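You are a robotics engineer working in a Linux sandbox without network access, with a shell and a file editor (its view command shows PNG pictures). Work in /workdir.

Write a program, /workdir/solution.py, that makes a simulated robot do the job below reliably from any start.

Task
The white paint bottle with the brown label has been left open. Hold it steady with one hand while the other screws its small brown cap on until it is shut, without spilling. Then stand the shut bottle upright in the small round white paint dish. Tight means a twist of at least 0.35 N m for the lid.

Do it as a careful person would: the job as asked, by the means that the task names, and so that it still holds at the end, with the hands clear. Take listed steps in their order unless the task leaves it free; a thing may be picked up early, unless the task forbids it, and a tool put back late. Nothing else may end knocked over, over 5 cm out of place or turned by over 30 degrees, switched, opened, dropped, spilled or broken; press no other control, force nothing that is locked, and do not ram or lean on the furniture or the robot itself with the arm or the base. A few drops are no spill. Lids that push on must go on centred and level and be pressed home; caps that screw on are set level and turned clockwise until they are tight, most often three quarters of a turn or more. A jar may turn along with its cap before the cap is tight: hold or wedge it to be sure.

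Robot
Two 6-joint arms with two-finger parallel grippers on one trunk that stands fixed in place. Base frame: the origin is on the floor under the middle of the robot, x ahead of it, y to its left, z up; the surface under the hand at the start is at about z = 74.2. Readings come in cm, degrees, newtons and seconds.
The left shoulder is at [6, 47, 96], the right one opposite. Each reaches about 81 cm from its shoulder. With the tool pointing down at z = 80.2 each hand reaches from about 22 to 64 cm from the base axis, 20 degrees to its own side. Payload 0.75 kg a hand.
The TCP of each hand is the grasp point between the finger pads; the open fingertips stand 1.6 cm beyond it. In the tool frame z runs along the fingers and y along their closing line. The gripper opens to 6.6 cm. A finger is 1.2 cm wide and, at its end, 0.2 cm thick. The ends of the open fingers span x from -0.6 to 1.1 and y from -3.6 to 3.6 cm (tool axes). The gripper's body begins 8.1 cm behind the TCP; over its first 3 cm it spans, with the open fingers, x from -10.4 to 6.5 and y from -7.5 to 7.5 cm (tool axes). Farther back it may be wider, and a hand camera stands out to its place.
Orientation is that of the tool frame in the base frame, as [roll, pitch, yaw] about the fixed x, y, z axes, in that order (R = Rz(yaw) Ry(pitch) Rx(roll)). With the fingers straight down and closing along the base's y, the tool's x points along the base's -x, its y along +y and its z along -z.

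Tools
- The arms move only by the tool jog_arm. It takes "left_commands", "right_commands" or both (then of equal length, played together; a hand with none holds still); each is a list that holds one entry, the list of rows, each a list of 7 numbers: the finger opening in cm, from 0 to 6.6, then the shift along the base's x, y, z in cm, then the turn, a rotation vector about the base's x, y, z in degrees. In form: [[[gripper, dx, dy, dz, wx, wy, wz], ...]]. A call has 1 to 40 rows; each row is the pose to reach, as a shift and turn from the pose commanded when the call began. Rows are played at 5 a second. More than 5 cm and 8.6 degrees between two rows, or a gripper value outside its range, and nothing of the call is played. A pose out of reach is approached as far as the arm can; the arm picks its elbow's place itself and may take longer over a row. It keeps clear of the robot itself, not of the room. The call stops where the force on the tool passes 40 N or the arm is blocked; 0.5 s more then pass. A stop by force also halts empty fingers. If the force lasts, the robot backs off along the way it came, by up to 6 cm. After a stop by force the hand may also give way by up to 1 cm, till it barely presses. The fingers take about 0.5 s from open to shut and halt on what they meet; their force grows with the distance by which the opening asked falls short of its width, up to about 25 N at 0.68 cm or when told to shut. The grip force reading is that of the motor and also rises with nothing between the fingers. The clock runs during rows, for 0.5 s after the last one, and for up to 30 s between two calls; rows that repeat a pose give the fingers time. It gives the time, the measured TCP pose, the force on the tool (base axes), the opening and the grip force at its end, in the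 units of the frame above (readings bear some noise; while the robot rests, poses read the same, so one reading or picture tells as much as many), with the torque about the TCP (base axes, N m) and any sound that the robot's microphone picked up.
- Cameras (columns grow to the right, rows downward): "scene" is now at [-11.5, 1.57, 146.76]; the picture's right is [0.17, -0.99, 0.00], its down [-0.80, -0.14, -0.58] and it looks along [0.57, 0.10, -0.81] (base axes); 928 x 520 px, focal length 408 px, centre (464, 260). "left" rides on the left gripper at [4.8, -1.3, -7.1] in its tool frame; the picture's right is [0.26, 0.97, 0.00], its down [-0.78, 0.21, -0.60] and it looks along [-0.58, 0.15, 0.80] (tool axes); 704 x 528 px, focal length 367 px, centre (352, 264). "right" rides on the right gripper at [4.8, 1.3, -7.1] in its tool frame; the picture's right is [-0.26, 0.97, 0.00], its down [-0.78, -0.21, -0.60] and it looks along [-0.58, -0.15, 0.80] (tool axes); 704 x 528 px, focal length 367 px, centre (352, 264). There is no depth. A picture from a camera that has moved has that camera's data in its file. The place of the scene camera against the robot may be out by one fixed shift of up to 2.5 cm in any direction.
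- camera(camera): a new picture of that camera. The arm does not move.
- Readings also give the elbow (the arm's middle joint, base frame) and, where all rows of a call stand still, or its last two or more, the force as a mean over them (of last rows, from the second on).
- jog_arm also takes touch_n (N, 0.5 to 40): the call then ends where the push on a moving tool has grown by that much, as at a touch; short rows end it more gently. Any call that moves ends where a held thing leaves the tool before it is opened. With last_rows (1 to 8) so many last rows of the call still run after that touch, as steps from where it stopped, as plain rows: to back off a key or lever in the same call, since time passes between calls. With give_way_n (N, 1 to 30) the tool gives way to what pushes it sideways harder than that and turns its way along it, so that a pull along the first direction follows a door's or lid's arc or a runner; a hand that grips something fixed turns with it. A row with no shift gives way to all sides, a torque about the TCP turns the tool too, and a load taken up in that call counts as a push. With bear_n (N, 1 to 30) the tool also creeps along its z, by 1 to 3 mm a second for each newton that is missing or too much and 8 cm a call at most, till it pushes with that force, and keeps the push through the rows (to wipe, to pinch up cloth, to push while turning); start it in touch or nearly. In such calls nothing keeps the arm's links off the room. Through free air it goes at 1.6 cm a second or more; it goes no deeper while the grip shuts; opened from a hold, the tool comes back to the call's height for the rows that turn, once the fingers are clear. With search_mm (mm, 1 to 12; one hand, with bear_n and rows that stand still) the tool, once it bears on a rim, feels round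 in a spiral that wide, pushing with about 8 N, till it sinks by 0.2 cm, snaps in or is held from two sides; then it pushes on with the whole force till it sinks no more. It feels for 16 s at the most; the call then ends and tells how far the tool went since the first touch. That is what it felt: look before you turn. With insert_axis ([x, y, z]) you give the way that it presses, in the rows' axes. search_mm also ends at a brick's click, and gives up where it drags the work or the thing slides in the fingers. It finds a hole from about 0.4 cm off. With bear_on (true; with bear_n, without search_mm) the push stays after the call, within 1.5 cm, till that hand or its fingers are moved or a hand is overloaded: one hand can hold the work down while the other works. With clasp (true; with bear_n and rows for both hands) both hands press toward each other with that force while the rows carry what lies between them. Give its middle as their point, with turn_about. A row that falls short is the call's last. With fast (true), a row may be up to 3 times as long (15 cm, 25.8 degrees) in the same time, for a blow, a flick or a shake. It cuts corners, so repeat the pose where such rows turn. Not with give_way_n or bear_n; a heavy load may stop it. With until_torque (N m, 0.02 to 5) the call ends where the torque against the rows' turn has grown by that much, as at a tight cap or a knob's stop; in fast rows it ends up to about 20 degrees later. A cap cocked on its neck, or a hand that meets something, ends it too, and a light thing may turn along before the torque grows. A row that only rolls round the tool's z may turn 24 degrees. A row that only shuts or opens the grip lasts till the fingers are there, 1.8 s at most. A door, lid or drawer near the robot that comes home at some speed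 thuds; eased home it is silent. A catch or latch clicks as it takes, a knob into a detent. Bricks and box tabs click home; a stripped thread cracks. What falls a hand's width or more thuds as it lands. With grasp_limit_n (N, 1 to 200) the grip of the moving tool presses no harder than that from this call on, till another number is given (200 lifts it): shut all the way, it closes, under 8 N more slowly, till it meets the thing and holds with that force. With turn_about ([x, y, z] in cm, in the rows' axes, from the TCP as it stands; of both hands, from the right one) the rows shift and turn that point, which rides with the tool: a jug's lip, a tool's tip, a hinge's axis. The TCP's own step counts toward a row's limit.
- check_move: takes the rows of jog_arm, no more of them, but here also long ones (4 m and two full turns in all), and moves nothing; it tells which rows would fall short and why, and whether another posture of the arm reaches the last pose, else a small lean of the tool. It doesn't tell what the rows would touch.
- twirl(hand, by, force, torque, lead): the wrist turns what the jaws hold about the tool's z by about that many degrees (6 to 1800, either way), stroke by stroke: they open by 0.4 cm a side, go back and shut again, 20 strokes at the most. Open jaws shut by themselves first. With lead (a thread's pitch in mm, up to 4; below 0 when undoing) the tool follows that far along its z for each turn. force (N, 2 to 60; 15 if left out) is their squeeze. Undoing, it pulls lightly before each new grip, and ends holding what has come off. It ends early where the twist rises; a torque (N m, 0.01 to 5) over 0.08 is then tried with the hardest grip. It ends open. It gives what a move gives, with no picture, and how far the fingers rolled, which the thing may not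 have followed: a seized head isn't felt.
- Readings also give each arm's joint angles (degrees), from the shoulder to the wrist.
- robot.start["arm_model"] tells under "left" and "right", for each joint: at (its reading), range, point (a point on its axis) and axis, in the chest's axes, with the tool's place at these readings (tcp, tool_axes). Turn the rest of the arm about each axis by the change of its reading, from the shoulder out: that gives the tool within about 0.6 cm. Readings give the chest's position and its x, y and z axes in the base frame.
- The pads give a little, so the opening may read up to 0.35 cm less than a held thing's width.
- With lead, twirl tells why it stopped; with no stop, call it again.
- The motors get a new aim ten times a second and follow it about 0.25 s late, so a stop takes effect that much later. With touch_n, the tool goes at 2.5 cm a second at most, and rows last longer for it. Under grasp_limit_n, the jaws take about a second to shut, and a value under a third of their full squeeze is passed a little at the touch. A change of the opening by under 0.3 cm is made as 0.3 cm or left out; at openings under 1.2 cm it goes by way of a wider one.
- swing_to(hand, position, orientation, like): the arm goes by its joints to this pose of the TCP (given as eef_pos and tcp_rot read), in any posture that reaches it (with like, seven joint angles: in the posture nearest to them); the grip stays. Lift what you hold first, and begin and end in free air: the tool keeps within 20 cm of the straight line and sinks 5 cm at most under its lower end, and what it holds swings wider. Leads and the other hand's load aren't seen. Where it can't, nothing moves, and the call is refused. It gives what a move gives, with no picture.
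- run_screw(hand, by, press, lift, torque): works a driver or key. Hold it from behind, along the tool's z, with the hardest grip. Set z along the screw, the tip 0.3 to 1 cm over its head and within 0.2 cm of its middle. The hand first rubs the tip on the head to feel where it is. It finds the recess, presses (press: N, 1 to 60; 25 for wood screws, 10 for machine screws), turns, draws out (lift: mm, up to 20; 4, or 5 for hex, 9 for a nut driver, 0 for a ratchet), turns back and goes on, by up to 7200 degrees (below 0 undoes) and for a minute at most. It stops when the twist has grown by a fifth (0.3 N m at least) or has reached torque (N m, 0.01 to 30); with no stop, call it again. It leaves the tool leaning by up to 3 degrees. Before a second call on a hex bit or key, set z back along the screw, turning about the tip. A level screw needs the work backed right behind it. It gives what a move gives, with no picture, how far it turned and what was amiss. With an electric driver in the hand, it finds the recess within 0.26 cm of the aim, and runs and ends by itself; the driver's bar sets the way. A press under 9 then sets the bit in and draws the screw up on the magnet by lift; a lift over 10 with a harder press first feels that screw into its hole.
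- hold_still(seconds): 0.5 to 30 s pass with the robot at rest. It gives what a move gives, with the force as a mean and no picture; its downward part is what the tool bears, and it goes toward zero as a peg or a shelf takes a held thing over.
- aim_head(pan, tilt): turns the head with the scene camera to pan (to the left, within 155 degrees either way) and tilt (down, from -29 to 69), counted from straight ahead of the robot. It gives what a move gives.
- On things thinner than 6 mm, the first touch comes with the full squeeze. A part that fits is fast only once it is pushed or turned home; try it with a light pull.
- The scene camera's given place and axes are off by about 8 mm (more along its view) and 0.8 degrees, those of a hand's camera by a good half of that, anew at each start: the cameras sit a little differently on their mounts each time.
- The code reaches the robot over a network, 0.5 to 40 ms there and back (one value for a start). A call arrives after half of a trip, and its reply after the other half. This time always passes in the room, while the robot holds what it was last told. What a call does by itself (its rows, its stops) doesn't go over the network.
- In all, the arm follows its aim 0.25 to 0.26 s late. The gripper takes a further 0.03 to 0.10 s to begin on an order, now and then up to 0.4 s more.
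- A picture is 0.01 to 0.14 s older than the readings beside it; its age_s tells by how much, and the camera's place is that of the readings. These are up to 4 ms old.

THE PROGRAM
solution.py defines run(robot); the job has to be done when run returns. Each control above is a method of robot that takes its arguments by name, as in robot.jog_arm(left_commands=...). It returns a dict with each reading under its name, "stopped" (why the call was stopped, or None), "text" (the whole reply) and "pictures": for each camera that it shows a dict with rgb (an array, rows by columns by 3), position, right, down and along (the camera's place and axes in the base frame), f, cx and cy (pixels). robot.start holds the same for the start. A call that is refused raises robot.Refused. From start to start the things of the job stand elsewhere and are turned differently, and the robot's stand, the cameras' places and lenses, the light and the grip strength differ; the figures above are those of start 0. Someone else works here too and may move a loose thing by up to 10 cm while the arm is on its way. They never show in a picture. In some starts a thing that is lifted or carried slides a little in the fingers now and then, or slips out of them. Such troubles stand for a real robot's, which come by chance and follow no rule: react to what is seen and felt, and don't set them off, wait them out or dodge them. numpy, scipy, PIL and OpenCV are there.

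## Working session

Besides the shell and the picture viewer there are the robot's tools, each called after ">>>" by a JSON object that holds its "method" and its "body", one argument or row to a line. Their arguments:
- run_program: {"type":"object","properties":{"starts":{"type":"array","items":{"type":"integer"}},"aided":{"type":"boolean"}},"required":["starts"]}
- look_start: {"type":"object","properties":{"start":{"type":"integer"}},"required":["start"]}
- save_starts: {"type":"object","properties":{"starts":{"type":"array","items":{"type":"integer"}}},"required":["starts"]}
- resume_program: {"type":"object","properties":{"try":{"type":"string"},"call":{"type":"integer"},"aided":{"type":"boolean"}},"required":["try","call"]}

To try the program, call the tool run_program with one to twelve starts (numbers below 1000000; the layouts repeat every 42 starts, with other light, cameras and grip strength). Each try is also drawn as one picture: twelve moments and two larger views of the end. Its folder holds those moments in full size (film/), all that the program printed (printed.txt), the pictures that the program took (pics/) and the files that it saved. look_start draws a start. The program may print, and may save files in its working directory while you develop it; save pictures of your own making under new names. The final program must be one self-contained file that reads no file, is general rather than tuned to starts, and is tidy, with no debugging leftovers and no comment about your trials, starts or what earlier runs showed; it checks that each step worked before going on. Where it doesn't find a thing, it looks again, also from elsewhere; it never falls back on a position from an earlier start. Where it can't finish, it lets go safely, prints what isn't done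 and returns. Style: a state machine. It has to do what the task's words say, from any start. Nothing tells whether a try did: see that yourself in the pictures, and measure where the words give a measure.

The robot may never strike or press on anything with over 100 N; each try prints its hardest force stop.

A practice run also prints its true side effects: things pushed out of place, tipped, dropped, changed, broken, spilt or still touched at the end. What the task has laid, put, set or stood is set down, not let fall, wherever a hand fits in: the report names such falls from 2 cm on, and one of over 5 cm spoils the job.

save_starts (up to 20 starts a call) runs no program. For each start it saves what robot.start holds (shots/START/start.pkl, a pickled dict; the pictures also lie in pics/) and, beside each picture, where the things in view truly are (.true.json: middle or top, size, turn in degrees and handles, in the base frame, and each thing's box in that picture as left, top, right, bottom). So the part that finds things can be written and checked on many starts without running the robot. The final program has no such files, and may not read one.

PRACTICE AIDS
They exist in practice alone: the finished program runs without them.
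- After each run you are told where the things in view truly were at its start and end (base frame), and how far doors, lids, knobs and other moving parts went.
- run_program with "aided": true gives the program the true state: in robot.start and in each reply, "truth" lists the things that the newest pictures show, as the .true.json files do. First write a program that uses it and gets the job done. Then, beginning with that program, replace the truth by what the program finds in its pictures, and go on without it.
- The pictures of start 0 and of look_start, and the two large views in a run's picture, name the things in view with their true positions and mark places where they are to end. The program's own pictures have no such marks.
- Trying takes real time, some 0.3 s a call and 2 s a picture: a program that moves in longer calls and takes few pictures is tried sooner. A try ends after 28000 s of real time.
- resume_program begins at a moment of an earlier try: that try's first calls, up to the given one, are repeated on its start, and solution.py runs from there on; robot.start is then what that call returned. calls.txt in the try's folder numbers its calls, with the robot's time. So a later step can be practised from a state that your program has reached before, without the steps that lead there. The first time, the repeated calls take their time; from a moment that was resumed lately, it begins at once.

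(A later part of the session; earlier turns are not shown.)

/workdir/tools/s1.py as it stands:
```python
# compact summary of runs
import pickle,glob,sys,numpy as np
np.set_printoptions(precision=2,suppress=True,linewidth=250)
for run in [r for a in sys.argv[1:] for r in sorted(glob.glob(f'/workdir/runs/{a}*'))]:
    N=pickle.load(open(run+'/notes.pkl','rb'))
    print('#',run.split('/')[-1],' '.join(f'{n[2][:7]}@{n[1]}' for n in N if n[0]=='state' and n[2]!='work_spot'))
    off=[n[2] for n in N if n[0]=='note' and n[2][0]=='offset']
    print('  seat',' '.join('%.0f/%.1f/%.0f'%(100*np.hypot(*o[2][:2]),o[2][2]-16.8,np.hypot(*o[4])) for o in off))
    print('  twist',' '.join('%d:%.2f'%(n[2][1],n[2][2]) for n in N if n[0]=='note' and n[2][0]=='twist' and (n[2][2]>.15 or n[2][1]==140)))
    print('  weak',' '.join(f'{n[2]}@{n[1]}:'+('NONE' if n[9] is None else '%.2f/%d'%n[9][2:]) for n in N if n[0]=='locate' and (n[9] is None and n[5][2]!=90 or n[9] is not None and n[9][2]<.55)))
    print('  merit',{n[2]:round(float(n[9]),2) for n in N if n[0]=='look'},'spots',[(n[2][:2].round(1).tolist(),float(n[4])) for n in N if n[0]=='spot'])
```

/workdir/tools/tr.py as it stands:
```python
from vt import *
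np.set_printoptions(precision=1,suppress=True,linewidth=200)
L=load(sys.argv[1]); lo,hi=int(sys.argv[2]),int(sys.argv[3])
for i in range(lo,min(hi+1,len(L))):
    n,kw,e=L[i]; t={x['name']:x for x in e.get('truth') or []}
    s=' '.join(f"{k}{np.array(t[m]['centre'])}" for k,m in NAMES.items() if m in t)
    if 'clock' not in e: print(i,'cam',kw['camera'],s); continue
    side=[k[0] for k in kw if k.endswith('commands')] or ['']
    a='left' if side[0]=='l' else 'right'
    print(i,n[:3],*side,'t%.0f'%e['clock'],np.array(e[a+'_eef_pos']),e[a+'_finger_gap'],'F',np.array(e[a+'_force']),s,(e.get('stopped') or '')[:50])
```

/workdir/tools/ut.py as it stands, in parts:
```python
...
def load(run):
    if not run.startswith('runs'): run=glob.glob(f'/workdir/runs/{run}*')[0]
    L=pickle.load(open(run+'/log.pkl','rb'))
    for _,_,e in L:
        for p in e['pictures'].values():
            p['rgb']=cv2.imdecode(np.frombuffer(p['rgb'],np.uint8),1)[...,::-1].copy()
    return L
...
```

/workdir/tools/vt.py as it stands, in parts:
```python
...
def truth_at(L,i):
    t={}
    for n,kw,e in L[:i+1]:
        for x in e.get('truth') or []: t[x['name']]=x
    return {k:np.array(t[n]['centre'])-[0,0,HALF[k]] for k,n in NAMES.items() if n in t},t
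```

```bash
cd /workdir/tools && python s1.py 034 | cut -c1-240 | grep -v merit | grep -v 'weak $'; python tr.py 034_start117 78 145 | cut -c1-140
```

```text
# 034_start106 survey@0 bring_b@9 fetch_c@30 set_cap@40 hold_bo@78 screw_c@89 stand_i@129 finish@163
  seat 170/2.3/0 7/0.9/1 3/0.3/0 11/-0.4/1 3/-1.0/0
  twist 140:0.12 120:0.51 126:0.49 132:0.67
# 034_start109 survey@0 bring_b@9 let_go@18 survey@23 bring_b@32 fetch_c@54 set_cap@64 hold_bo@94 screw_c@105 stand_i@145 let_go@159 survey@166 stand_i@175 finish@211
  seat 84/2.6/1 5/1.2/1 3/0.5/0 6/-0.6/1 8/-1.0/2
  twist 80:0.16 140:0.06 120:0.48 126:0.70
  weak cap@209:0.50/40
# 034_start112 survey@0 bring_b@9 fetch_c@32 set_cap@41 hold_bo@70 screw_c@81 stand_i@127 finish@169
  seat 16/2.3/0 3/0.9/0 3/0.5/1 7/-0.3/1 12/-0.9/0
  twist 140:0.08 140:0.57 146:0.71
# 034_start117 survey@0 bring_b@9 fetch_c@34 set_cap@44 hold_bo@77 screw_c@88 let_go@156 survey@166 bring_b@175 hold_bo@175 screw_c@185 let_go@189 survey@199 bring_b@220 fetch_c@243 let_go@247 survey@248 bring_b@257 fetch_c@257 let_go@260 s
  seat 178/2.2/0 6/0.9/0 6/0.3/0 9/-0.4/1 9/-0.7/1
  twist 140:0.03 140:0.00 20:0.18 140:0.05 20:0.43 26:0.23 52:0.16 20:0.20
  weak cap@175:0.50/40 cap@187:0.44/35 cap@189:NONE cap@208:NONE cap@210:NONE cap@213:NONE cap@216:NONE
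# 034_start121 survey@0 bring_b@9 fetch_c@30 set_cap@40 hold_bo@75 screw_c@86 stand_i@132 finish@167
  seat 20/2.4/1 3/1.0/0 1/0.5/1 5/-0.3/1 8/-0.9/1
  twist 140:0.06 120:0.51 126:0.64
  weak bottle@4:0.52/33 bottle@9:0.52/33 bottle@153:0.50/32 bottle@157:0.47/30 bottle@166:0.47/30
# 034_start125 survey@0 bring_b@9 fetch_c@9 set_cap@18 hold_bo@49 screw_c@60 stand_i@105 finish@145
  seat 137/2.5/1 7/1.0/0 3/0.4/1 8/-0.6/2 13/-0.8/3
  twist 140:0.12 140:0.65
# 034_start132 survey@0 bring_b@9 fetch_c@34 set_cap@44 hold_bo@81 screw_c@92 stand_i@131 finish@169
  seat 115/2.6/1 7/1.0/1 7/0.5/1 5/-0.4/2 18/-0.9/1
  twist 140:0.06 120:0.42 126:0.55 132:0.70
  weak bottle@154:0.50/32 bottle@159:0.47/30 bottle@168:0.55/35
# 034_start138 survey@0 bring_b@9 fetch_c@34 set_cap@44 hold_bo@73 screw_c@84 stand_i@128 finish@158
  seat 166/2.1/3 3/0.9/0 2/0.3/1 4/-0.5/1 1/-0.8/2
  twist 140:0.06 120:0.51 126:0.65
# 034_start142 survey@0 bring_b@9 fetch_c@39 set_cap@49 hold_bo@85 screw_c@96 stand_i@156 finish@191
  seat 219/2.3/1 6/1.0/1 2/0.5/1 9/-0.4/0 8/-0.8/0
  twist 140:0.07 140:0.06 140:0.08 40:0.21 46:0.38 52:0.53 58:0.74
# 034_start152 survey@0 bring_b@9 fetch_c@37 set_cap@47 hold_bo@87 screw_c@98 stand_i@132 finish@168
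  seat 35/2.1/1 7/1.0/1 3/0.1/2 1/0.5/1 4/-0.6/1 6/-1.0/2
  twist 140:0.07 120:0.52 126:0.62 132:0.66
  weak dish@153:NONE dish@167:NONE
# 034_start159 survey@0 bring_b@9 fetch_c@34 set_cap@44 hold_bo@88 screw_c@99 stand_i@135 finish@173
  seat 177/2.4/0 7/1.0/0 5/0.4/0 5/0.3/1 3/-0.3/1 6/-1.0/1
  twist 140:0.07 120:0.47 126:0.71
  weak dish@172:NONE
# 034_start163 survey@0 bring_b@9 fetch_c@30 set_cap@41 hold_bo@83 screw_c@94 stand_i@135 let_go@152 survey@158 stand_i@167 finish@209
  seat 22/2.1/4 11/1.0/1 5/0.4/1 14/-0.4/1 13/-0.8/1
  twist 140:0.05 120:0.48 126:0.71
  weak bottle@194:0.55/35 bottle@199:0.53/34
78 jog l t140 [ 37.8  -3.9 100.1] 6.61 F [-2.4  2.8 -4. ] b[39.3 -6.1 82.6] c[39.3 -6.1 90.8] d[27.7 -8.2 75.4] 
79 jog l t143 [ 27.7  12.4 101. ] 6.61 F [ 0.3 -3.2  2. ] b[39.3 -6.1 82.6] c[39.3 -6.1 90.8] d[27.7 -8.2 75.4] 
80 jog l t144 [ 27.7  12.4 100.4] 6.61 F [-2.2  0.5 -3.1] b[39.3 -6.1 82.6] c[39.3 -6.1 90.8] d[27.7 -8.2 75.4] 
81 cam left b[39.3 -6.1 82.6] c[39.3 -6.1 90.8] d[27.7 -8.2 75.4]
82 jog l t149 [33.4  4.6 89. ] 6.61 F [-1.2  2.5 -1.6] b[39.3 -6.1 82.6] c[39.3 -6.1 90.8] d[27.7 -8.2 75.4] 
83 cam left b[39.3 -6.1 82.6] c[39.3 -6.1 90.8] d[27.7 -8.2 75.4]
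84 jog l t153 [37.8 -1.3 85.6] 6.61 F [-2.5  1.4 -1.2] b[39.3 -6.1 82.6] c[39.3 -6.1 90.8] d[27.7 -8.2 75.4] 
85 cam left b[39.3 -6.1 82.6] c[39.3 -6.1 90.8] d[27.7 -8.2 75.4]
86 jog l t157 [40.5 -5.5 84. ] 6.61 F [-5.5  8.7  2.4] b[39.3 -6.1 82.6] c[39.3 -6.1 90.8] d[27.7 -8.2 75.4] 
87 jog l t160 [40.5 -5.5 84.1] 5.63 F [-2.6  2.2  1.9] b[39.3 -6.  82.6] c[39.3 -6.  90.8] d[27.7 -8.2 75.4] 
88 cam left b[39.3 -6.  82.6] c[39.3 -6.  90.8] d[27.7 -8.2 75.4]
89 jog r t164 [ 38.4  -6.9 100. ] 6.61 F [-6.7 -6.7 -2.7] b[39.4 -6.  82.6] c[39.4 -6.  90.9] d[27.7 -8.2 75.4] 
90 cam right b[39.4 -6.  82.6] c[39.4 -6.  90.9] d[27.7 -8.2 75.4]
91 jog r t168 [39.  -5.8 94. ] 6.61 F [ -7.7 -10.2  -4.5] b[39.4 -6.  82.6] c[39.4 -6.  90.8] d[27.7 -8.2 75.4] 
92 cam right b[39.4 -6.  82.6] c[39.4 -6.  90.8] d[27.7 -8.2 75.4]
93 jog r t171 [39.  -5.7 92.3] 6.61 F [ -9.3 -12.4  -2.4] b[39.4 -6.  82.6] c[39.4 -6.  90.9] d[27.7 -8.2 75.4] 
94 jog r t172 [39.  -5.8 91.9] 6.61 F [-0.2 -1.   0.5] b[39.4 -6.  82.6] c[39.4 -6.  90.9] d[27.7 -8.2 75.4] 
95 jog r t173 [39.1 -5.7 91.9] 6.61 F [ 1.1  1.6 -1.2] b[39.4 -6.  82.6] c[39.4 -6.  90.9] d[27.7 -8.2 75.4] 
96 jog r t175 [39.  -5.8 91.8] 6.61 F [4.5 2.7 0.8] b[39.4 -6.  82.6] c[39.4 -6.  90.9] d[27.7 -8.2 75.4] 
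97 jog r t177 [39.  -5.8 91.8] 6.61 F [-5.9 -7.4 -6.2] b[39.4 -6.  82.6] c[39.4 -6.  90.9] d[27.7 -8.2 75.4] 
98 jog r t178 [39.1 -5.7 91.8] 6.61 F [ 8.9 10.8  0.8] b[39.4 -6.  82.6] c[39.4 -6.  90.9] d[27.7 -8.2 75.4] 
99 jog r t180 [39.  -5.8 92. ] 6.61 F [ 1.6  1.7 -3.1] b[39.4 -6.  82.6] c[39.4 -6.  90.9] d[27.7 -8.2 75.4] 
100 jog r t181 [39.  -5.8 91.8] 6.61 F [12.5 14.9  0.5] b[39.4 -6.  82.6] c[39.4 -6.  90.9] d[27.7 -8.2 75.4] 
101 jog r t183 [39.  -5.7 92.1] 6.61 F [ 5.1  7.1 -1.9] b[39.4 -6.  82.6] c[39.4 -6.  90.9] d[27.7 -8.2 75.4] 
102 cam right b[39.4 -6.  82.6] c[39.4 -6.  90.9] d[27.7 -8.2 75.4]
103 jog r t186 [39.1 -5.8 92.1] 3.18 F [ 4.3  4.9 -0.7] b[39.4 -6.  82.6] c[39.4 -6.1 90.9] d[27.7 -8.2 75.4] 
104 jog r t188 [39.  -5.7 92.1] 3.18 F [ 2.7  3.5 -0.2] b[39.4 -6.  82.6] c[39.3 -6.  90.9] d[27.7 -8.2 75.4] 
105 jog r t189 [39.  -5.7 92.2] 3.18 F [ 2.1  4.2 -0.2] b[39.4 -6.  82.6] c[39.4 -6.1 90.9] d[27.7 -8.2 75.4] 
106 jog r t190 [39.  -5.7 92.2] 3.18 F [2.9 4.2 0. ] b[39.4 -6.  82.6] c[39.3 -6.1 90.9] d[27.7 -8.2 75.4] 
107 jog r t191 [39.  -5.7 92.2] 3.18 F [-0.4  0.5 -0.8] b[39.3 -6.1 82.6] c[39.3 -6.1 91. ] d[27.7 -8.2 75.4] 
108 jog r t192 [39.  -5.6 92.2] 3.18 F [11.9 15.8  2.6] b[39.3 -6.1 82.6] c[39.3 -6.1 91. ] d[27.7 -8.2 75.4] 
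109 jog r t193 [39.  -5.6 92.2] 3.18 F [ 8.1 10.7 -0.2] b[39.3 -6.1 82.6] c[39.3 -6.1 91. ] d[27.7 -8.2 75.4] 
110 jog r t194 [39.  -5.6 92.2] 3.18 F [12.6 15.9  2.8] b[39.3 -6.1 82.6] c[39.2 -6.1 91. ] d[27.7 -8.2 75.4] 
111 jog r t196 [39.  -5.8 92.2] 4.41 F [ 0.2  0.3 -2.7] b[39.3 -6.1 82.6] c[39.3 -6.1 90.9] d[27.7 -8.2 75.4] 
112 jog r t201 [39.  -5.7 92.3] 4.41 F [ 1.1  1.3 -2.9] b[39.3 -6.1 82.6] c[39.3 -6.1 90.9] d[27.7 -8.2 75.4] 
113 jog r t203 [39.  -5.8 92.3] 3.25 F [6.  7.5 0. ] b[39.3 -6.1 82.6] c[39.3 -6.1 90.9] d[27.7 -8.2 75.4] 
114 jog r t204 [39.  -5.8 92.3] 3.25 F [0.5 1.7 1. ] b[39.3 -6.1 82.6] c[39.3 -6.1 90.9] d[27.7 -8.2 75.4] 
115 jog r t206 [39.  -5.8 92.4] 3.25 F [3.8 4.4 0.1] b[39.3 -6.1 82.6] c[39.3 -6.1 90.9] d[27.7 -8.2 75.4] 
116 jog r t207 [39.  -5.8 92.4] 3.25 F [3.2 3.2 0.8] b[39.3 -6.1 82.6] c[39.3 -6.1 90.9] d[27.7 -8.2 75.4] 
117 jog r t208 [39.  -5.7 92.4] 3.25 F [-3.1 -1.  -0.5] b[39.3 -6.1 82.6] c[39.3 -6.1 90.9] d[27.7 -8.2 75.4] 
118 jog r t209 [39.1 -5.7 92.4] 3.25 F [3.1 2.3 0.3] b[39.3 -6.1 82.6] c[39.3 -6.1 91. ] d[27.7 -8.2 75.4] 
119 jog r t210 [39.1 -5.7 92.5] 3.25 F [6.3 8.4 0. ] b[39.3 -6.1 82.6] c[39.3 -6.2 91. ] d[27.7 -8.2 75.4] 
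120 jog r t211 [39.  -5.7 92.5] 3.25 F [-1.  -2.4 -1.9] b[39.3 -6.1 82.6] c[39.3 -6.2 91.1] d[27.7 -8.2 75.4] 
121 jog r t213 [39.1 -5.7 92.6] 4.38 F [-3.6 -3.3 -2.7] b[39.3 -6.1 82.6] c[39.4 -5.8 91.1] d[27.7 -8.2 75.4] 
122 jog r t218 [39.1 -5.7 92.6] 4.38 F [-5.  -4.8 -3.5] b[39.3 -6.1 82.6] c[39.4 -5.8 91.1] d[27.7 -8.2 75.4] 
123 jog r t220 [39.  -5.6 92.6] 3.36 F [3.6 4.6 0.7] b[39.3 -6.1 82.6] c[39.4 -5.8 91.1] d[27.7 -8.2 75.4] 
124 jog r t221 [39.  -5.6 92.8] 3.25 F [4.5 6.8 6. ] b[39.3 -6.1 82.6] c[39.6 -5.8 91.2] d[27.7 -8.2 75.4] 
125 jog r t223 [39.  -5.7 92.8] 3.25 F [-2.3 -1.3 -0.5] b[39.3 -6.1 82.6] c[39.7 -6.  91.2] d[27.7 -8.2 75.4] 
126 jog r t224 [39.1 -5.6 92.8] 3.25 F [4.8 6.5 3.4] b[39.3 -6.1 82.6] c[39.7 -6.1 91.2] d[27.7 -8.2 75.4] 
127 jog r t225 [39.1 -5.7 92.8] 3.25 F [1.4 1.6 0. ] b[39.3 -6.1 82.6] c[39.7 -6.2 91.2] d[27.7 -8.2 75.4] 
128 jog r t226 [39.2 -5.7 92.8] 3.25 F [4.  3.8 1.5] b[39.3 -6.1 82.6] c[39.6 -6.3 91.2] d[27.7 -8.2 75.4] 
129 jog r t227 [39.2 -5.7 92.9] 3.25 F [8.5 8.5 4.1] b[39.3 -6.1 82.6] c[39.6 -6.5 91.3] d[27.7 -8.2 75.4] 
130 jog r t228 [39.2 -5.8 92.9] 3.25 F [8.8 9.9 4.2] b[39.3 -6.1 82.6] c[39.5 -6.5 91.2] d[27.7 -8.2 75.4] 
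131 jog r t230 [39.1 -5.8 92.8] 4.44 F [-0.6 -1.1 -0.5] b[39.3 -6.1 82.6] c[39.5 -6.6 91.2] d[27.7 -8.2 75.4] 
132 jog r t235 [39.1 -5.8 92.7] 4.44 F [-6.9 -9.2 -4.3] b[39.3 -6.1 82.6] c[39.6 -6.3 91.1] d[27.7 -8.2 75.4] 
133 jog r t237 [39.3 -5.9 92.7] 3.53 F [5.4 6.3 1.2] b[39.3 -6.1 82.6] c[39.5 -6.3 91.1] d[27.7 -8.2 75.4] 
134 jog r t238 [39.2 -5.9 92.9] 3.39 F [-2.8 -5.2  0.6] b[39.4 -6.1 82.6] c[39.4 -6.3 91.2] d[27.7 -8.2 75.4] 
135 jog r t239 [39.2 -5.9 93. ] 3.39 F [7.2 7.4 7.6] b[39.4 -6.1 82.6] c[39.3 -6.3 91.2] d[27.7 -8.2 75.4] 
136 jog r t240 [39.2 -5.9 93. ] 3.39 F [ -7.  -10.7  -3.6] b[39.4 -6.1 82.6] c[39.3 -6.3 91.2] d[27.7 -8.2 75.4] 
137 jog r t241 [39.1 -5.8 92.9] 3.39 F [-1.4 -2.5  0.6] b[39.5 -6.  82.6] c[39.3 -6.2 91.2] d[27.7 -8.2 75.4] 
138 jog r t242 [39.  -5.8 93. ] 3.39 F [ -8.7 -10.7  -2. ] b[39.5 -6.  82.6] c[39.2 -6.1 91.2] d[27.7 -8.2 75.4] 
139 jog r t243 [39.  -5.7 92.9] 3.39 F [-1.  -1.3  1.2] b[39.5 -6.  82.6] c[39.2 -6.  91.2] d[27.7 -8.2 75.4] 
140 jog r t244 [38.9 -5.7 92.9] 3.39 F [0.7 2.6 2.7] b[39.5 -6.  82.6] c[39.2 -6.  91.2] d[27.7 -8.2 75.4] 
141 jog r t245 [38.9 -5.6 92.9] 3.39 F [5.8 7.6 3.9] b[39.5 -6.  82.6] c[39.2 -5.9 91.2] d[27.7 -8.2 75.4] 
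142 jog r t246 [38.9 -5.5 93. ] 3.39 F [-11.  -12.6  -4. ] b[39.4 -6.1 82.6] c[39.2 -5.8 91.3] d[27.7 -8.2 75.4] 
143 jog r t248 [39.  -5.7 93. ] 4.41 F [3.  2.7 1.2] b[39.4 -6.1 82.6] c[39.2 -5.8 91.2] d[27.7 -8.2 75.4] 
144 jog r t253 [39.1 -5.7 92.9] 4.41 F [-3.  -3.2 -0.9] b[39.4 -6.1 82.6] c[39.2 -5.8 91.2] d[27.7 -8.2 75.4] 
145 jog r t256 [38.9 -5.5 92.9] 3.46 F [0.6 2.7 0.3] b[39.4 -6.  82.6] c[39.3 -5.8 91.2] d[27.7 -8.2 75.4] 
```

```bash
cd /workdir/tools && cat > q6.py <<'E'
from vt import *
import os
np.set_printoptions(precision=2,suppress=True,linewidth=220)
for r in [r for a in sys.argv[1:] for r in sorted(glob.glob(f'/workdir/runs/{a}*'))]:
    run=os.path.basename(r); N=pickle.load(open(r+'/notes.pkl','rb'))
    tw=[n for n in N if n[0]=='note' and n[2][0]=='twist']
    if not tw: continue
    L=load(run); i0=tw[0][1]-1
    f=[n for n in N if n[0]=='follow' and n[2]=='right' and n[1]<i0][-1]
    z0=np.array(L[i0][2]['right_eef_pos'])
    ends=[a[1] for a,b in zip(tw,tw[1:]+[None]) if b is None or b[2][1]<=a[2][1]]
    d=[np.array(L[i][2]['right_eef_pos'])-z0 for i in ends]
    T0=truth_at(L,i0)[0]
    print(run,'mid',((f[6]+f[7])/2)[1:3],'dz',np.array([x[2] for x in d]),'dxy',np.array([np.hypot(*x[:2]) for x in d]),'cap',np.array([truth_at(L,i)[0]['c'][2]-74.2 for i in [i0]+ends]),'turn',[a[2][1] for a in tw if a[1] in ends])
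E
python q6.py 032 033 034; python tr.py 034_start117 150 200 | cut -c1-140 | awk 'NR%2==1'
```

```text
032_start56 mid [0.92 0.29] dz [-0.13 -0.24] dxy [0.09 0.16] cap [15.8 15.7 15.6] turn [140, 126]
032_start60 mid [1.78 0.54] dz [-0.09  0.15] dxy [0.23 0.02] cap [15.9 15.8 15.7] turn [140, 140]
032_start68 mid [1.4  0.24] dz [-0.05 -0.08] dxy [0.18 0.44] cap [15.9 15.8 15.7] turn [140, 152]
032_start70 mid [0.82 0.54] dz [0.04 0.06] dxy [0.11 0.17] cap [15.9 15.9 15.7] turn [140, 126]
032_start74 mid [1.11 0.41] dz [-0.06 -0.08] dxy [0.13 0.1 ] cap [15.8 15.8 15.6] turn [140, 126]
032_start75 mid [1.12 0.28] dz [-0.08 -0.04] dxy [0.2  0.21] cap [15.9 15.8 15.7] turn [140, 126]
032_start79 mid [1.75 0.37] dz [-0.04  0.1 ] dxy [0.14 0.05] cap [15.9 15.8 15.7] turn [140, 126]
032_start82 mid [0.93 0.25] dz [-0.05 -0.23] dxy [0.25 0.21] cap [15.9 15.8 15.6] turn [140, 132]
032_start83 mid [1.74 0.15] dz [0.11 0.09] dxy [0.12 0.18] cap [15.9 16.  15.7] turn [140, 138]
033_start0 mid [1.71 0.38] dz [0.12 0.13] dxy [0.16 0.18] cap [15.9 16.  15.7] turn [140, 126]
033_start19 mid [0.81 0.62] dz [-0.03 -0.09] dxy [0.16 0.11] cap [15.9 15.8 15.6] turn [140, 126]
033_start21 mid [0.87 0.36] dz [-0.06 -0.03 -0.1 ] dxy [0.05 0.09 0.14] cap [15.9 15.8 15.7 15.6] turn [140, 140, 46]
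033_start22 mid [1.35 0.42] dz [0.04 0.04] dxy [0.05 0.21] cap [15.9 15.9 15.7] turn [140, 132]
033_start34 mid [1.13 0.31] dz [-0.05 -0.07] dxy [0.19 0.15] cap [15.9 15.8 15.6] turn [140, 132]
033_start35 mid [1.68 0.51] dz [0.12 0.12 0.11] dxy [0.14 0.05 0.11] cap [15.9 15.9 15.8 15.7] turn [140, 140, 86]
033_start38 mid [1.58 0.3 ] dz [-0.1  -0.03] dxy [0.12 0.1 ] cap [15.9 15.8 15.6] turn [140, 126]
033_start39 mid [1.28 0.33] dz [-0.05 -0.19] dxy [0.14 0.05] cap [15.9 15.8 15.7] turn [140, 126]
033_start56 mid [1.14 0.45] dz [-0.04 -0.09] dxy [0.11 0.07] cap [15.9 15.8 15.6] turn [140, 140]
033_start62 mid [0.95 0.4 ] dz [-0.06 -0.13] dxy [0.19 0.23] cap [15.9 15.8 15.6] turn [140, 140]
033_start67 mid [1.22 0.38] dz [-0.02  0.01] dxy [0.17 0.23] cap [15.9 15.9 15.7] turn [140, 126]
033_start70 mid [1.36 0.34] dz [-0.01  0.07] dxy [0.16 0.26] cap [15.9 15.9 15.8] turn [140, 132]
034_start106 mid [1.37 0.4 ] dz [-0.01  0.05] dxy [0.18 0.33] cap [15.9 15.8 15.6] turn [140, 132]
034_start109 mid [1.28 0.25] dz [0.02 0.05] dxy [0.19 0.18] cap [15.9 15.9 15.8] turn [140, 126]
034_start112 mid [1.76 0.27] dz [-0.01  0.04] dxy [0.19 0.2 ] cap [15.9 15.9 15.7] turn [140, 146]
034_start117 mid [1.87 0.34] dz [0.13 0.42 0.75 0.87 1.09] dxy [0.14 0.04 0.14 0.28 0.27] cap [15.9 16.  16.1 16.2 16.3 16.4] turn [140, 140, 140, 152, 146]
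034_start121 mid [1.48 0.42] dz [-0.03  0.01] dxy [0.11 0.08] cap [15.9 15.8 15.6] turn [140, 126]
034_start125 mid [1.67 0.2 ] dz [-0.02 -0.03] dxy [0.13 0.06] cap [15.9 15.8 15.7] turn [140, 140]
034_start132 mid [0.91 0.46] dz [-0.08 -0.16] dxy [0.06 0.14] cap [15.8 15.7 15.7] turn [140, 132]
034_start138 mid [1.57 0.46] dz [-0.05 -0.01] dxy [0.18 0.1 ] cap [15.9 15.8 15.7] turn [140, 126]
034_start142 mid [1.51 0.31] dz [0.33 0.34 0.25 0.29] dxy [0.3  0.15 0.13 0.1 ] cap [15.9 16.2 15.8 15.9 15.6] turn [140, 140, 140, 58]
034_start152 mid [0.98 0.29] dz [-0.13 -0.26] dxy [0.19 0.22] cap [15.9 15.7 15.6] turn [140, 132]
034_start159 mid [1.3  0.37] dz [-0.02  0.01] dxy [0.18 0.08] cap [15.9 15.8 15.6] turn [140, 126]
034_start163 mid [1.26 0.49] dz [0.   0.01] dxy [0.11 0.08] cap [15.9 15.8 15.7] turn [140, 126]
150 jog r t261 [39.1 -5.6 93.2] 3.39 F [5.8 7.2 4.7] b[39.2 -6.2 82.6] c[39.5 -6.2 91.4] d[27.7 -8.2 75.4] 
152 jog r t263 [39.3 -5.8 93.2] 3.39 F [3.5 3.5 3. ] b[39.2 -6.2 82.6] c[39.5 -6.4 91.4] d[27.7 -8.2 75.4] 
154 jog r t266 [39.2 -5.8 93.2] 4.41 F [0.9 0.  1. ] b[39.2 -6.2 82.6] c[39.6 -6.5 91.2] d[27.7 -8.2 75.4] 
156 jog r t276 [39.2 -5.9 93.2] 2.55 F [ -6.7 -11.9   0. ] b[39.3 -6.1 82.6] c[39.8 -6.6 91.2] d[27.7 -8.2 75.4] 
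158 jog r t284 [39.1 -5.7 98.8] 3.53 F [11.3 13.8  5.3] b[39.3 -6.1 82.6] c[39.8 -6.5 91.2] d[27.7 -8.2 75.4] 
160 jog r t291 [ 27.8 -30.7 106.6] 6.61 F [ 1.5 -0.2 -0.8] b[39.3 -6.1 82.6] c[39.8 -6.5 91.2] d[27.7 -8.2 75.4] 
162 jog l t295 [40.7 -5.9 84.1] 6.61 F [-0.4  1.2  0.3] b[39.5 -6.4 82.6] c[39.8 -6.7 91.2] d[27.7 -8.2 75.4] 
164 jog l t301 [38.3 -2.1 85.2] 6.61 F [ 0.5 -2.2 -5.1] b[39.5 -6.4 82.6] c[39.8 -6.7 91.2] d[27.7 -8.2 75.4] 
166 jog l t312 [ 27.7  30.5 106.8] 6.61 F [-1.4  1.2  1.5] b[39.5 -6.4 82.6] c[39.8 -6.7 91.2] d[27.7 -8.2 75.4] 
168 swi  t314 [ 28.  -30.6 106.1] 6.61 F [-1.7 -2.9  1.4] b[39.5 -6.4 82.6] c[39.8 -6.7 91.2] d[27.7 -8.2 75.4] 
170 cam scene b[39.5 -6.4 82.6] c[39.8 -6.7 91.2] d[27.7 -8.2 75.4]
172 jog l t320 [ 28.3  11.3 100.1] 6.61 F [ 1.3 -4.5  0.2] b[39.5 -6.4 82.6] c[39.8 -6.7 91.2] d[27.7 -8.2 75.4] 
174 jog l t324 [ 27.8  30.4 106.5] 6.61 F [-1.6 -0.1 -1.1] b[39.5 -6.4 82.6] c[39.8 -6.7 91.2] d[27.7 -8.2 75.4] 
176 jog l t328 [ 28.3  11.7 100.1] 6.61 F [ 1.8 -3.8  1.2] b[39.5 -6.4 82.6] c[39.8 -6.7 91.2] d[27.7 -8.2 75.4] 
178 cam left b[39.5 -6.4 82.6] c[39.8 -6.7 91.2] d[27.7 -8.2 75.4]
180 cam left b[39.5 -6.4 82.6] c[39.8 -6.7 91.2] d[27.7 -8.2 75.4]
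182 cam left b[39.5 -6.4 82.6] c[39.8 -6.7 91.2] d[27.7 -8.2 75.4]
184 jog l t345 [40.8 -5.9 84. ] 5.63 F [-0.6  0.2  1.1] b[39.6 -6.4 82.6] c[39.8 -6.6 91.1] d[27.7 -8.2 75.4] 
186 jog r t349 [ 38.4  -7.3 100.7] 6.61 F [-7.5 -8.5 -4.3] b[39.6 -6.4 82.6] c[39.8 -6.6 91.1] d[27.7 -8.2 75.4] 
188 jog r t353 [39.3 -6.7 95.2] 6.61 F [-7.6 -9.4 -3.8] b[39.6 -6.4 82.6] c[39.8 -6.6 91.1] d[27.7 -8.2 75.4] 
190 jog r t354 [39.3 -6.6 95.2] 6.61 F [-6.8 -8.  -3.1] b[39.6 -6.4 82.6] c[39.8 -6.6 91.1] d[27.7 -8.2 75.4] 
192 jog r t361 [ 39.4  -6.5 100.7] 6.61 F [1.  0.2 0.6] b[39.6 -6.4 82.6] c[39.8 -6.6 91.1] d[27.7 -8.2 75.4] 
194 jog l t367 [40.9 -6.  84. ] 5.63 F [-2.   2.1  2. ] b[39.7 -6.6 82.6] c[39.8 -6.7 91.1] d[27.7 -8.2 75.4] 
196 jog l t373 [38.4 -2.1 84.6] 6.61 F [ 0.5 -1.4 -5.5] b[39.7 -6.6 82.6] c[ 38.2 -21.2  75. ] d[27.7 -8.2 75.4] 
198 jog l t378 [38.3 -2.1 99.9] 6.61 F [-0.2  0.8 -3.8] b[39.7 -6.6 82.6] c[ 38.2 -21.2  75. ] d[27.7 -8.2 75.4] 
200 swi  t387 [ 28.  -30.5 106.1] 6.61 F [-0.2 -1.8  2.2] b[39.7 -6.6 82.6] c[ 38.2 -21.2  75. ] d[27.7 -8.2 75.4] 
```

```bash
cd /workdir && wc -l src/*.py && cat src/a_head.py src/c_arm.py
```

```text
   76 src/a_head.py
  314 src/b_vision.py
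  229 src/c_arm.py
  104 src/d_rig.py
  507 src/e_job.py
 1230 total
"""Screw the cap on the paint bottle and stand the bottle in the paint dish.

The left hand brings the bottle to a spot that both arms reach, sets the cap on its neck and
holds it; the right hand screws the cap tight and lifts the bottle into the dish. All things
are found in pictures, and every grasp is steered by the camera of the hand that makes it.
Lengths are in cm and angles in degrees, in the base frame unless a name says otherwise.
"""
from collections import namedtuple
from contextlib import suppress

import cv2
import numpy as np
from scipy.ndimage import map_coordinates
from scipy.optimize import least_squares
from scipy.spatial.transform import Rotation

UP = np.array([0., 0., 1.])
TABLE = 74.2

BOTTLE_RADIUS, BOTTLE_HEIGHT = 3.17, 16.8
CAP_RADIUS, CAP_HEIGHT = 1.7, 1.6
DISH_RADIUS, DISH_HEIGHT, DISH_FLOOR = 4.96, 2.3, .4

OPEN = 6.6
WRIST_TO_TCP = 20.
EASY_STRETCH, FULL_STRETCH = 58.5, 59.8    # from the shoulder to the wrist
FINGER_END, FINGER_CORNER = np.array([0, 0, 1.15]), np.array([.96, 0, 1.15])    # in the tool frame
SAFE_HEIGHT = TABLE + 26
PLATFORM_FRONT = 18.


class Setback(Exception):
    """A step did not work; it may be tried again."""


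# ---------------------------------------------------------------- geometry

def unit(vector):
    return vector / np.maximum(np.linalg.norm(vector, axis=-1, keepdims=True), 1e-9)


def turn(rotation_vector):
    return cv2.Rodrigues(np.radians(np.asarray(rotation_vector, float)))[0]


def turn_of(matrix):
    return Rotation.from_matrix(matrix).as_rotvec(degrees=True)


def axes_of(roll_pitch_yaw):
    roll, pitch, yaw = roll_pitch_yaw
    return turn([0, 0, yaw]) @ turn([0, pitch, 0]) @ turn([roll, 0, 0])


def squared_up(columns):
    """The rotation matrix nearest to three rounded axes."""
    left, _, right = np.linalg.svd(np.column_stack(columns))
    return left @ right


def at_height(point, z):
    return np.array([point[0], point[1], z], float)


def level_distance(a, b):
    return np.linalg.norm(np.asarray(a)[..., :2] - np.asarray(b)[..., :2], axis=-1)


def angle_between(a, b):
    return np.degrees(np.arccos(np.clip(unit(a) @ unit(b), -1, 1)))


def pitched(pitch):
    """Where 'up' lies in the tool frame when the fingers point this far below level."""
    return np.array([-np.cos(np.radians(pitch)), 0., -np.sin(np.radians(pitch))])


# ---------------------------------------------------------------- arms

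Hold = namedtuple('Hold', 'tcp up gap is_heavy')    # how a hand stood when it took its load


class Arm:
    """One arm. Poses are a tool point, the direction of 'up' in the tool frame and the wrist's roll."""

    JOINTS = [0, 1, 3, 4, 5, 6]
    # Through sag and friction a joint rests off its command: by the first row after rising, by the second after falling.
    RESTS = np.array([[-.17, .25, 0, -.15, -.1, -.25], [.13, 2.2, .8, .15, .35, .2]])
    LOAD_SAG = np.array([0, 1.1, .2, 0, 0, 0])

    def __init__(self, rig, side):
        self.rig, self.side = rig, side
        model, chest = rig.readings['arm_model'][side], np.array(rig.readings['chest position'])
        self.model_joints = np.array(model['at'])[self.JOINTS]
        self.pivots = np.array(model['point'])[self.JOINTS] + chest
        self.hinges = unit(np.array(model['axis'], float)[self.JOINTS])
        self.model_tcp = np.array(model['tcp']) + chest
        self.model_axes = squared_up(model['tool_axes'])
        self.shoulder = self.pivots[1]
        self.roll_axis = np.round(self.hinges[5] @ self.model_axes)
        self.sightings, self.joint_errors, self.skew = [], np.zeros(6), np.eye(3)
        self.home = np.array([28, .65 * self.shoulder[1], SAFE_HEIGHT + 6])
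        self.opening, self.hold = OPEN, None
        self.aim, self.aim_is_known = self.joints(), False
        self.rising, self.falling = self.RESTS
        self.camera = HandCamera(self)

    def read(self, name):
        return np.array(self.rig.readings[f'{self.side}_{name}'], float)

    def forward(self, joints):
        """The TCP and the tool's axes as the motors tell them."""
        rotation, shift = np.eye(3), np.zeros(3)
        for hinge, pivot, angle in zip(self.hinges, self.pivots, joints - self.model_joints):
            step = turn(hinge * angle)
            shift = shift + rotation @ (pivot - step @ pivot)
            rotation = rotation @ step
        return rotation @ self.model_tcp + shift, rotation @ self.model_axes

    def pose(self, joints=None):
        """The TCP and the tool's axes as they truly lie."""
        tcp, axes = self.forward((self.joints() if joints is None else joints) + self.joint_errors)
        return tcp, axes @ self.skew

    def learn_axes(self, true_axes):
        """Explain the measured axes by errors of the joint readings that hardly move the TCP of a hanging hand."""
        self.sightings.append((self.joints(), true_axes))

        def misfit(errors):
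            leans = [turn_of(self.forward(joints + errors)[1] @ axes.T) for joints, axes in self.sightings]
            drift = self.forward(self.model_joints + errors)[0] - self.model_tcp
            return np.r_[np.ravel(leans) / len(leans) ** .5, 2 * drift, .2 * errors]
        self.joint_errors = newton(misfit, self.joint_errors, steps=3)
        self.skew = self.forward(self.joints() + self.joint_errors)[1].T @ true_axes

    def joints(self):
        """The joint readings, refined by the finer reading of the tool's pose."""
        rough = self.read('joint angles')[self.JOINTS]
        tcp, axes = self.read('eef_pos'), axes_of(self.read('tcp_rot'))

        def misfit(joints):
            point, frame = self.forward(joints)
            return np.r_[5 * (point - tcp), .7 * turn_of(frame @ axes.T), joints - rough]
        return newton(misfit, rough, steps=1)

    def point(self, offset=(0, 0, 0)):
        tcp, axes = self.pose()
        return tcp + axes @ offset

    def solve(self, target, up, roll, offset, seed):
        """Joints for a pose; the heading is left free, so that the forearm hardly has to roll."""
        def misfit(joints):
            tcp, axes = self.pose(joints)
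            return np.r_[tcp + axes @ offset - target, 30 * (axes.T @ UP - up), .015 * joints[3], .005 * (joints[5] - roll)]
        joints = newton(misfit, seed, steps=12)
        if np.linalg.norm(misfit(joints)[:3]) > .1 or joints[2] < 20:
            raise Setback(f'the {self.side} arm does not reach {np.round(target)}')
        return joints

    def swing(self, joints):
        """Go to a posture by the robot's own planning, which also makes the commanded pose known."""
        tcp, axes = self.forward(joints)
        self.rig.call('swing_to', hand=self.side, position=tcp.tolist(), like=np.insert(joints, 2, 0).tolist(),
                      orientation=Rotation.from_matrix(axes).as_euler('xyz', degrees=True).tolist())
        self.aim, self.aim_is_known = joints, True

    def play(self, commands, openings=()):
        openings = [*openings] + [self.opening] * (len(commands) - len(openings))
        for first in range(0, len(commands), 40):
            batch = commands[first:first + 40]
            tcp, axes = self.forward(self.aim)
            rows = [[opening, *(point - tcp).tolist(), *turn_of(frame @ axes.T).tolist()]
                    for opening, (point, frame) in zip(openings[first:], map(self.forward, batch))]
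            reply = self.rig.call('jog_arm', **{f'{self.side}_commands': [rows]})
            self.aim = self.joints() if reply['stopped'] else batch[-1]
            if reply['stopped'] or 'out of reach' in reply['text']:
                self.aim_is_known = False
            if self.hold and self.gap() < self.hold.gap - .4:
                self.hold = None
                raise Setback(f'the {self.side} fingers have lost their hold')
            if reply['stopped']:
                raise Setback(f'the {self.side} arm was stopped: {reply["stopped"]}')
            if np.linalg.norm(self.read('eef_pos') - self.forward(self.aim)[0]) > 6:
                self.aim = self.joints() - (self.rising + self.falling) / 2
                raise Setback(f'the {self.side} arm fell short of its aim')

    def follow(self, path, learn=True):
        """Run through joint positions, leading each joint by its sag and friction."""
        start = last = self.joints()
        way, middle, commands = np.zeros(6), (self.rising + self.falling) / 2, []
        for joints in path:
            moving = np.abs(joints - last) > .02
            way, last = np.where(moving, np.sign(joints - last), way), np.where(moving, joints, last)
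            commands.append(joints - np.select([way > 0, way < 0], [self.rising, self.falling], middle))
        commands = np.array(commands + commands[-1:] * 2 + [path[-1] - middle])
        if self.hold and self.hold.is_heavy:
            commands -= self.LOAD_SAG
        lead_in = np.linspace(self.aim, commands[0], int(np.abs(commands[0] - self.aim).max() / 2.5) + 2)[1:-1]
        self.play([*lead_in, *commands])
        if learn:
            error = np.clip(self.joints() - path[-1], -1.5, 1.5) * [.3, .6, .5, .25, .25, .25]
            rests = np.array([self.rising, self.falling]) + error * np.where([way > 0, way < 0], 1, .4)
            self.rising, falling = np.clip(rests, self.RESTS - 1.5, self.RESTS + 1.5)
            self.falling = np.maximum(falling, self.rising + .15)

    def glide(self, target, up, roll, offset, step, learn):
        joints = self.joints()
        tcp, axes = self.pose(joints)
        start, start_up, start_roll = tcp + axes @ offset, axes.T @ UP, joints[5]
        rows = max(np.linalg.norm(target - start) / step, angle_between(up, start_up) / 3, abs(roll - start_roll) / 6)
        path = []
        for share in (1 - np.cos(np.linspace(0, np.pi, int(1.5 * rows) + 2)[1:])) / 2:
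            joints = self.solve(start + share * (target - start), unit(start_up + share * (up - start_up)),
                                start_roll + share * (roll - start_roll), offset, joints)
            path.append(joints)
        self.follow(path, learn)

    def nudge(self, target, offset, free=(0, 1, 4), learn=True):
        """Make a short move by these joints alone, while friction holds the others."""
        start, picks = self.joints(), np.eye(6)[list(free)]

        def misfit(change):
            tcp, axes = self.pose(start + change @ picks)
            return tcp + axes @ offset - target
        change = newton(misfit, np.zeros(len(free)), steps=3) @ picks
        self.follow(np.linspace(start, start + change, int(np.abs(change).max() / .3) + 2)[1:], learn)

    def move(self, target, up=None, roll=0., offset=(0, 0, 0), step=2., within=None, learn=True):
        """Bring a point of the tool to the target in a straight line; with `within`, correct until it is that near."""
        offset = np.asarray(offset, float)
        up = self.pose()[1].T @ UP if up is None else up
        for attempt in range(9 if within else 1):
            error = np.linalg.norm((self.point(offset) - target) * [1, 1, .3])
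            if attempt > 0 and error < within:
                return
            is_aligned = angle_between(self.pose()[1].T @ UP, up) < 1.2 and abs(self.joints()[5] - roll) < 5
            if within and error < .3 and is_aligned and up[2] < -.5:
                self.nudge(target, offset)
            else:
                self.glide(target, up, roll, offset, step, learn)

    def rise(self, height, step=2.):
        """Go up to this height, drawing the hand in if the arm is too short to go straight up."""
        tcp, axes = self.pose()
        wrist = at_height(tcp, height) - WRIST_TO_TCP * axes[:, 2] - self.shoulder
        excess = np.hypot(*wrist[:2]) - np.sqrt(EASY_STRETCH ** 2 - wrist[2] ** 2)
        self.move(self.stand_off(at_height(tcp, height), max(excess, 0), 0), step=step)

    def travel(self, target, pitch):
        """Go to a pose by way of a height at which the hand passes over everything on the table."""
        if self.point()[2] < SAFE_HEIGHT - 2:
            self.rise(SAFE_HEIGHT)
        self.move(at_height(target, max(target[2], SAFE_HEIGHT)), pitched(pitch), step=3)
        if not self.aim_is_known:
            with suppress(Setback):
                self.swing(self.aim)
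        if target[2] < SAFE_HEIGHT:
            self.move(target, pitched(pitch))

    def park(self):
        if np.linalg.norm(self.point() - self.home) > 3:
            self.travel(self.home, 75)

    def stand_off(self, point, distance, pitch):
        """Where the TCP is when the fingers point at something from this distance."""
        ahead = unit((point - self.shoulder) * [1, 1, 0])
        return point - distance * (np.cos(np.radians(pitch)) * ahead - np.sin(np.radians(pitch)) * UP)

    def reaches(self, point, pitch, stretch=EASY_STRETCH):
        return np.linalg.norm(self.stand_off(point, WRIST_TO_TCP, pitch) - self.shoulder, axis=-1) < stretch

    def steepest_pitch(self, point, steepest, flattest, stretch=EASY_STRETCH):
        """The steepest pitch of the fingers in this range at which the arm gets to the point without stretching farther."""
        if not self.reaches(point, flattest, FULL_STRETCH):
            raise Setback(f'the {self.side} arm does not reach {np.round(point)}')
        return next((pitch for pitch in range(steepest, flattest, -1) if self.reaches(point, pitch, stretch)), flattest)

    def roll_by(self, angle):
        """Turn the wrist alone, clockwise as seen from the arm."""
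        steps = np.linspace(0, angle, int(abs(angle) / 7) + 2)[1:, None]
        self.play(list(self.aim + steps * [0, 0, 0, 0, 0, self.roll_axis[2]]))

    def gap(self):
        return min(float(self.read('finger_gap')), OPEN)

    def grip(self, opening):
        """Open or shut the fingers gently; gives the gap that they come to."""
        self.opening, end = float(opening), max(opening, 2.)
        way = np.linspace(self.gap(), end, int(abs(end - self.gap()) / .4) + 1)[1:]
        self.play([self.aim] * (len(way) + 3), way.tolist())
        return self.gap()


def newton(misfit, start, steps):
    """Least squares for a small, nearly linear problem."""
    values = np.array(start, float)
    for _ in range(steps):
        error = misfit(values)
        slopes = np.column_stack([(misfit(values + nudge) - error) / 1e-3 for nudge in 1e-3 * np.eye(len(values))])
        change = np.linalg.lstsq(slopes, -error, rcond=None)[0]
        values += change / max(1, np.abs(change).max() / 15)
        if np.abs(change).max() < 2e-3:
            break
    return values
```

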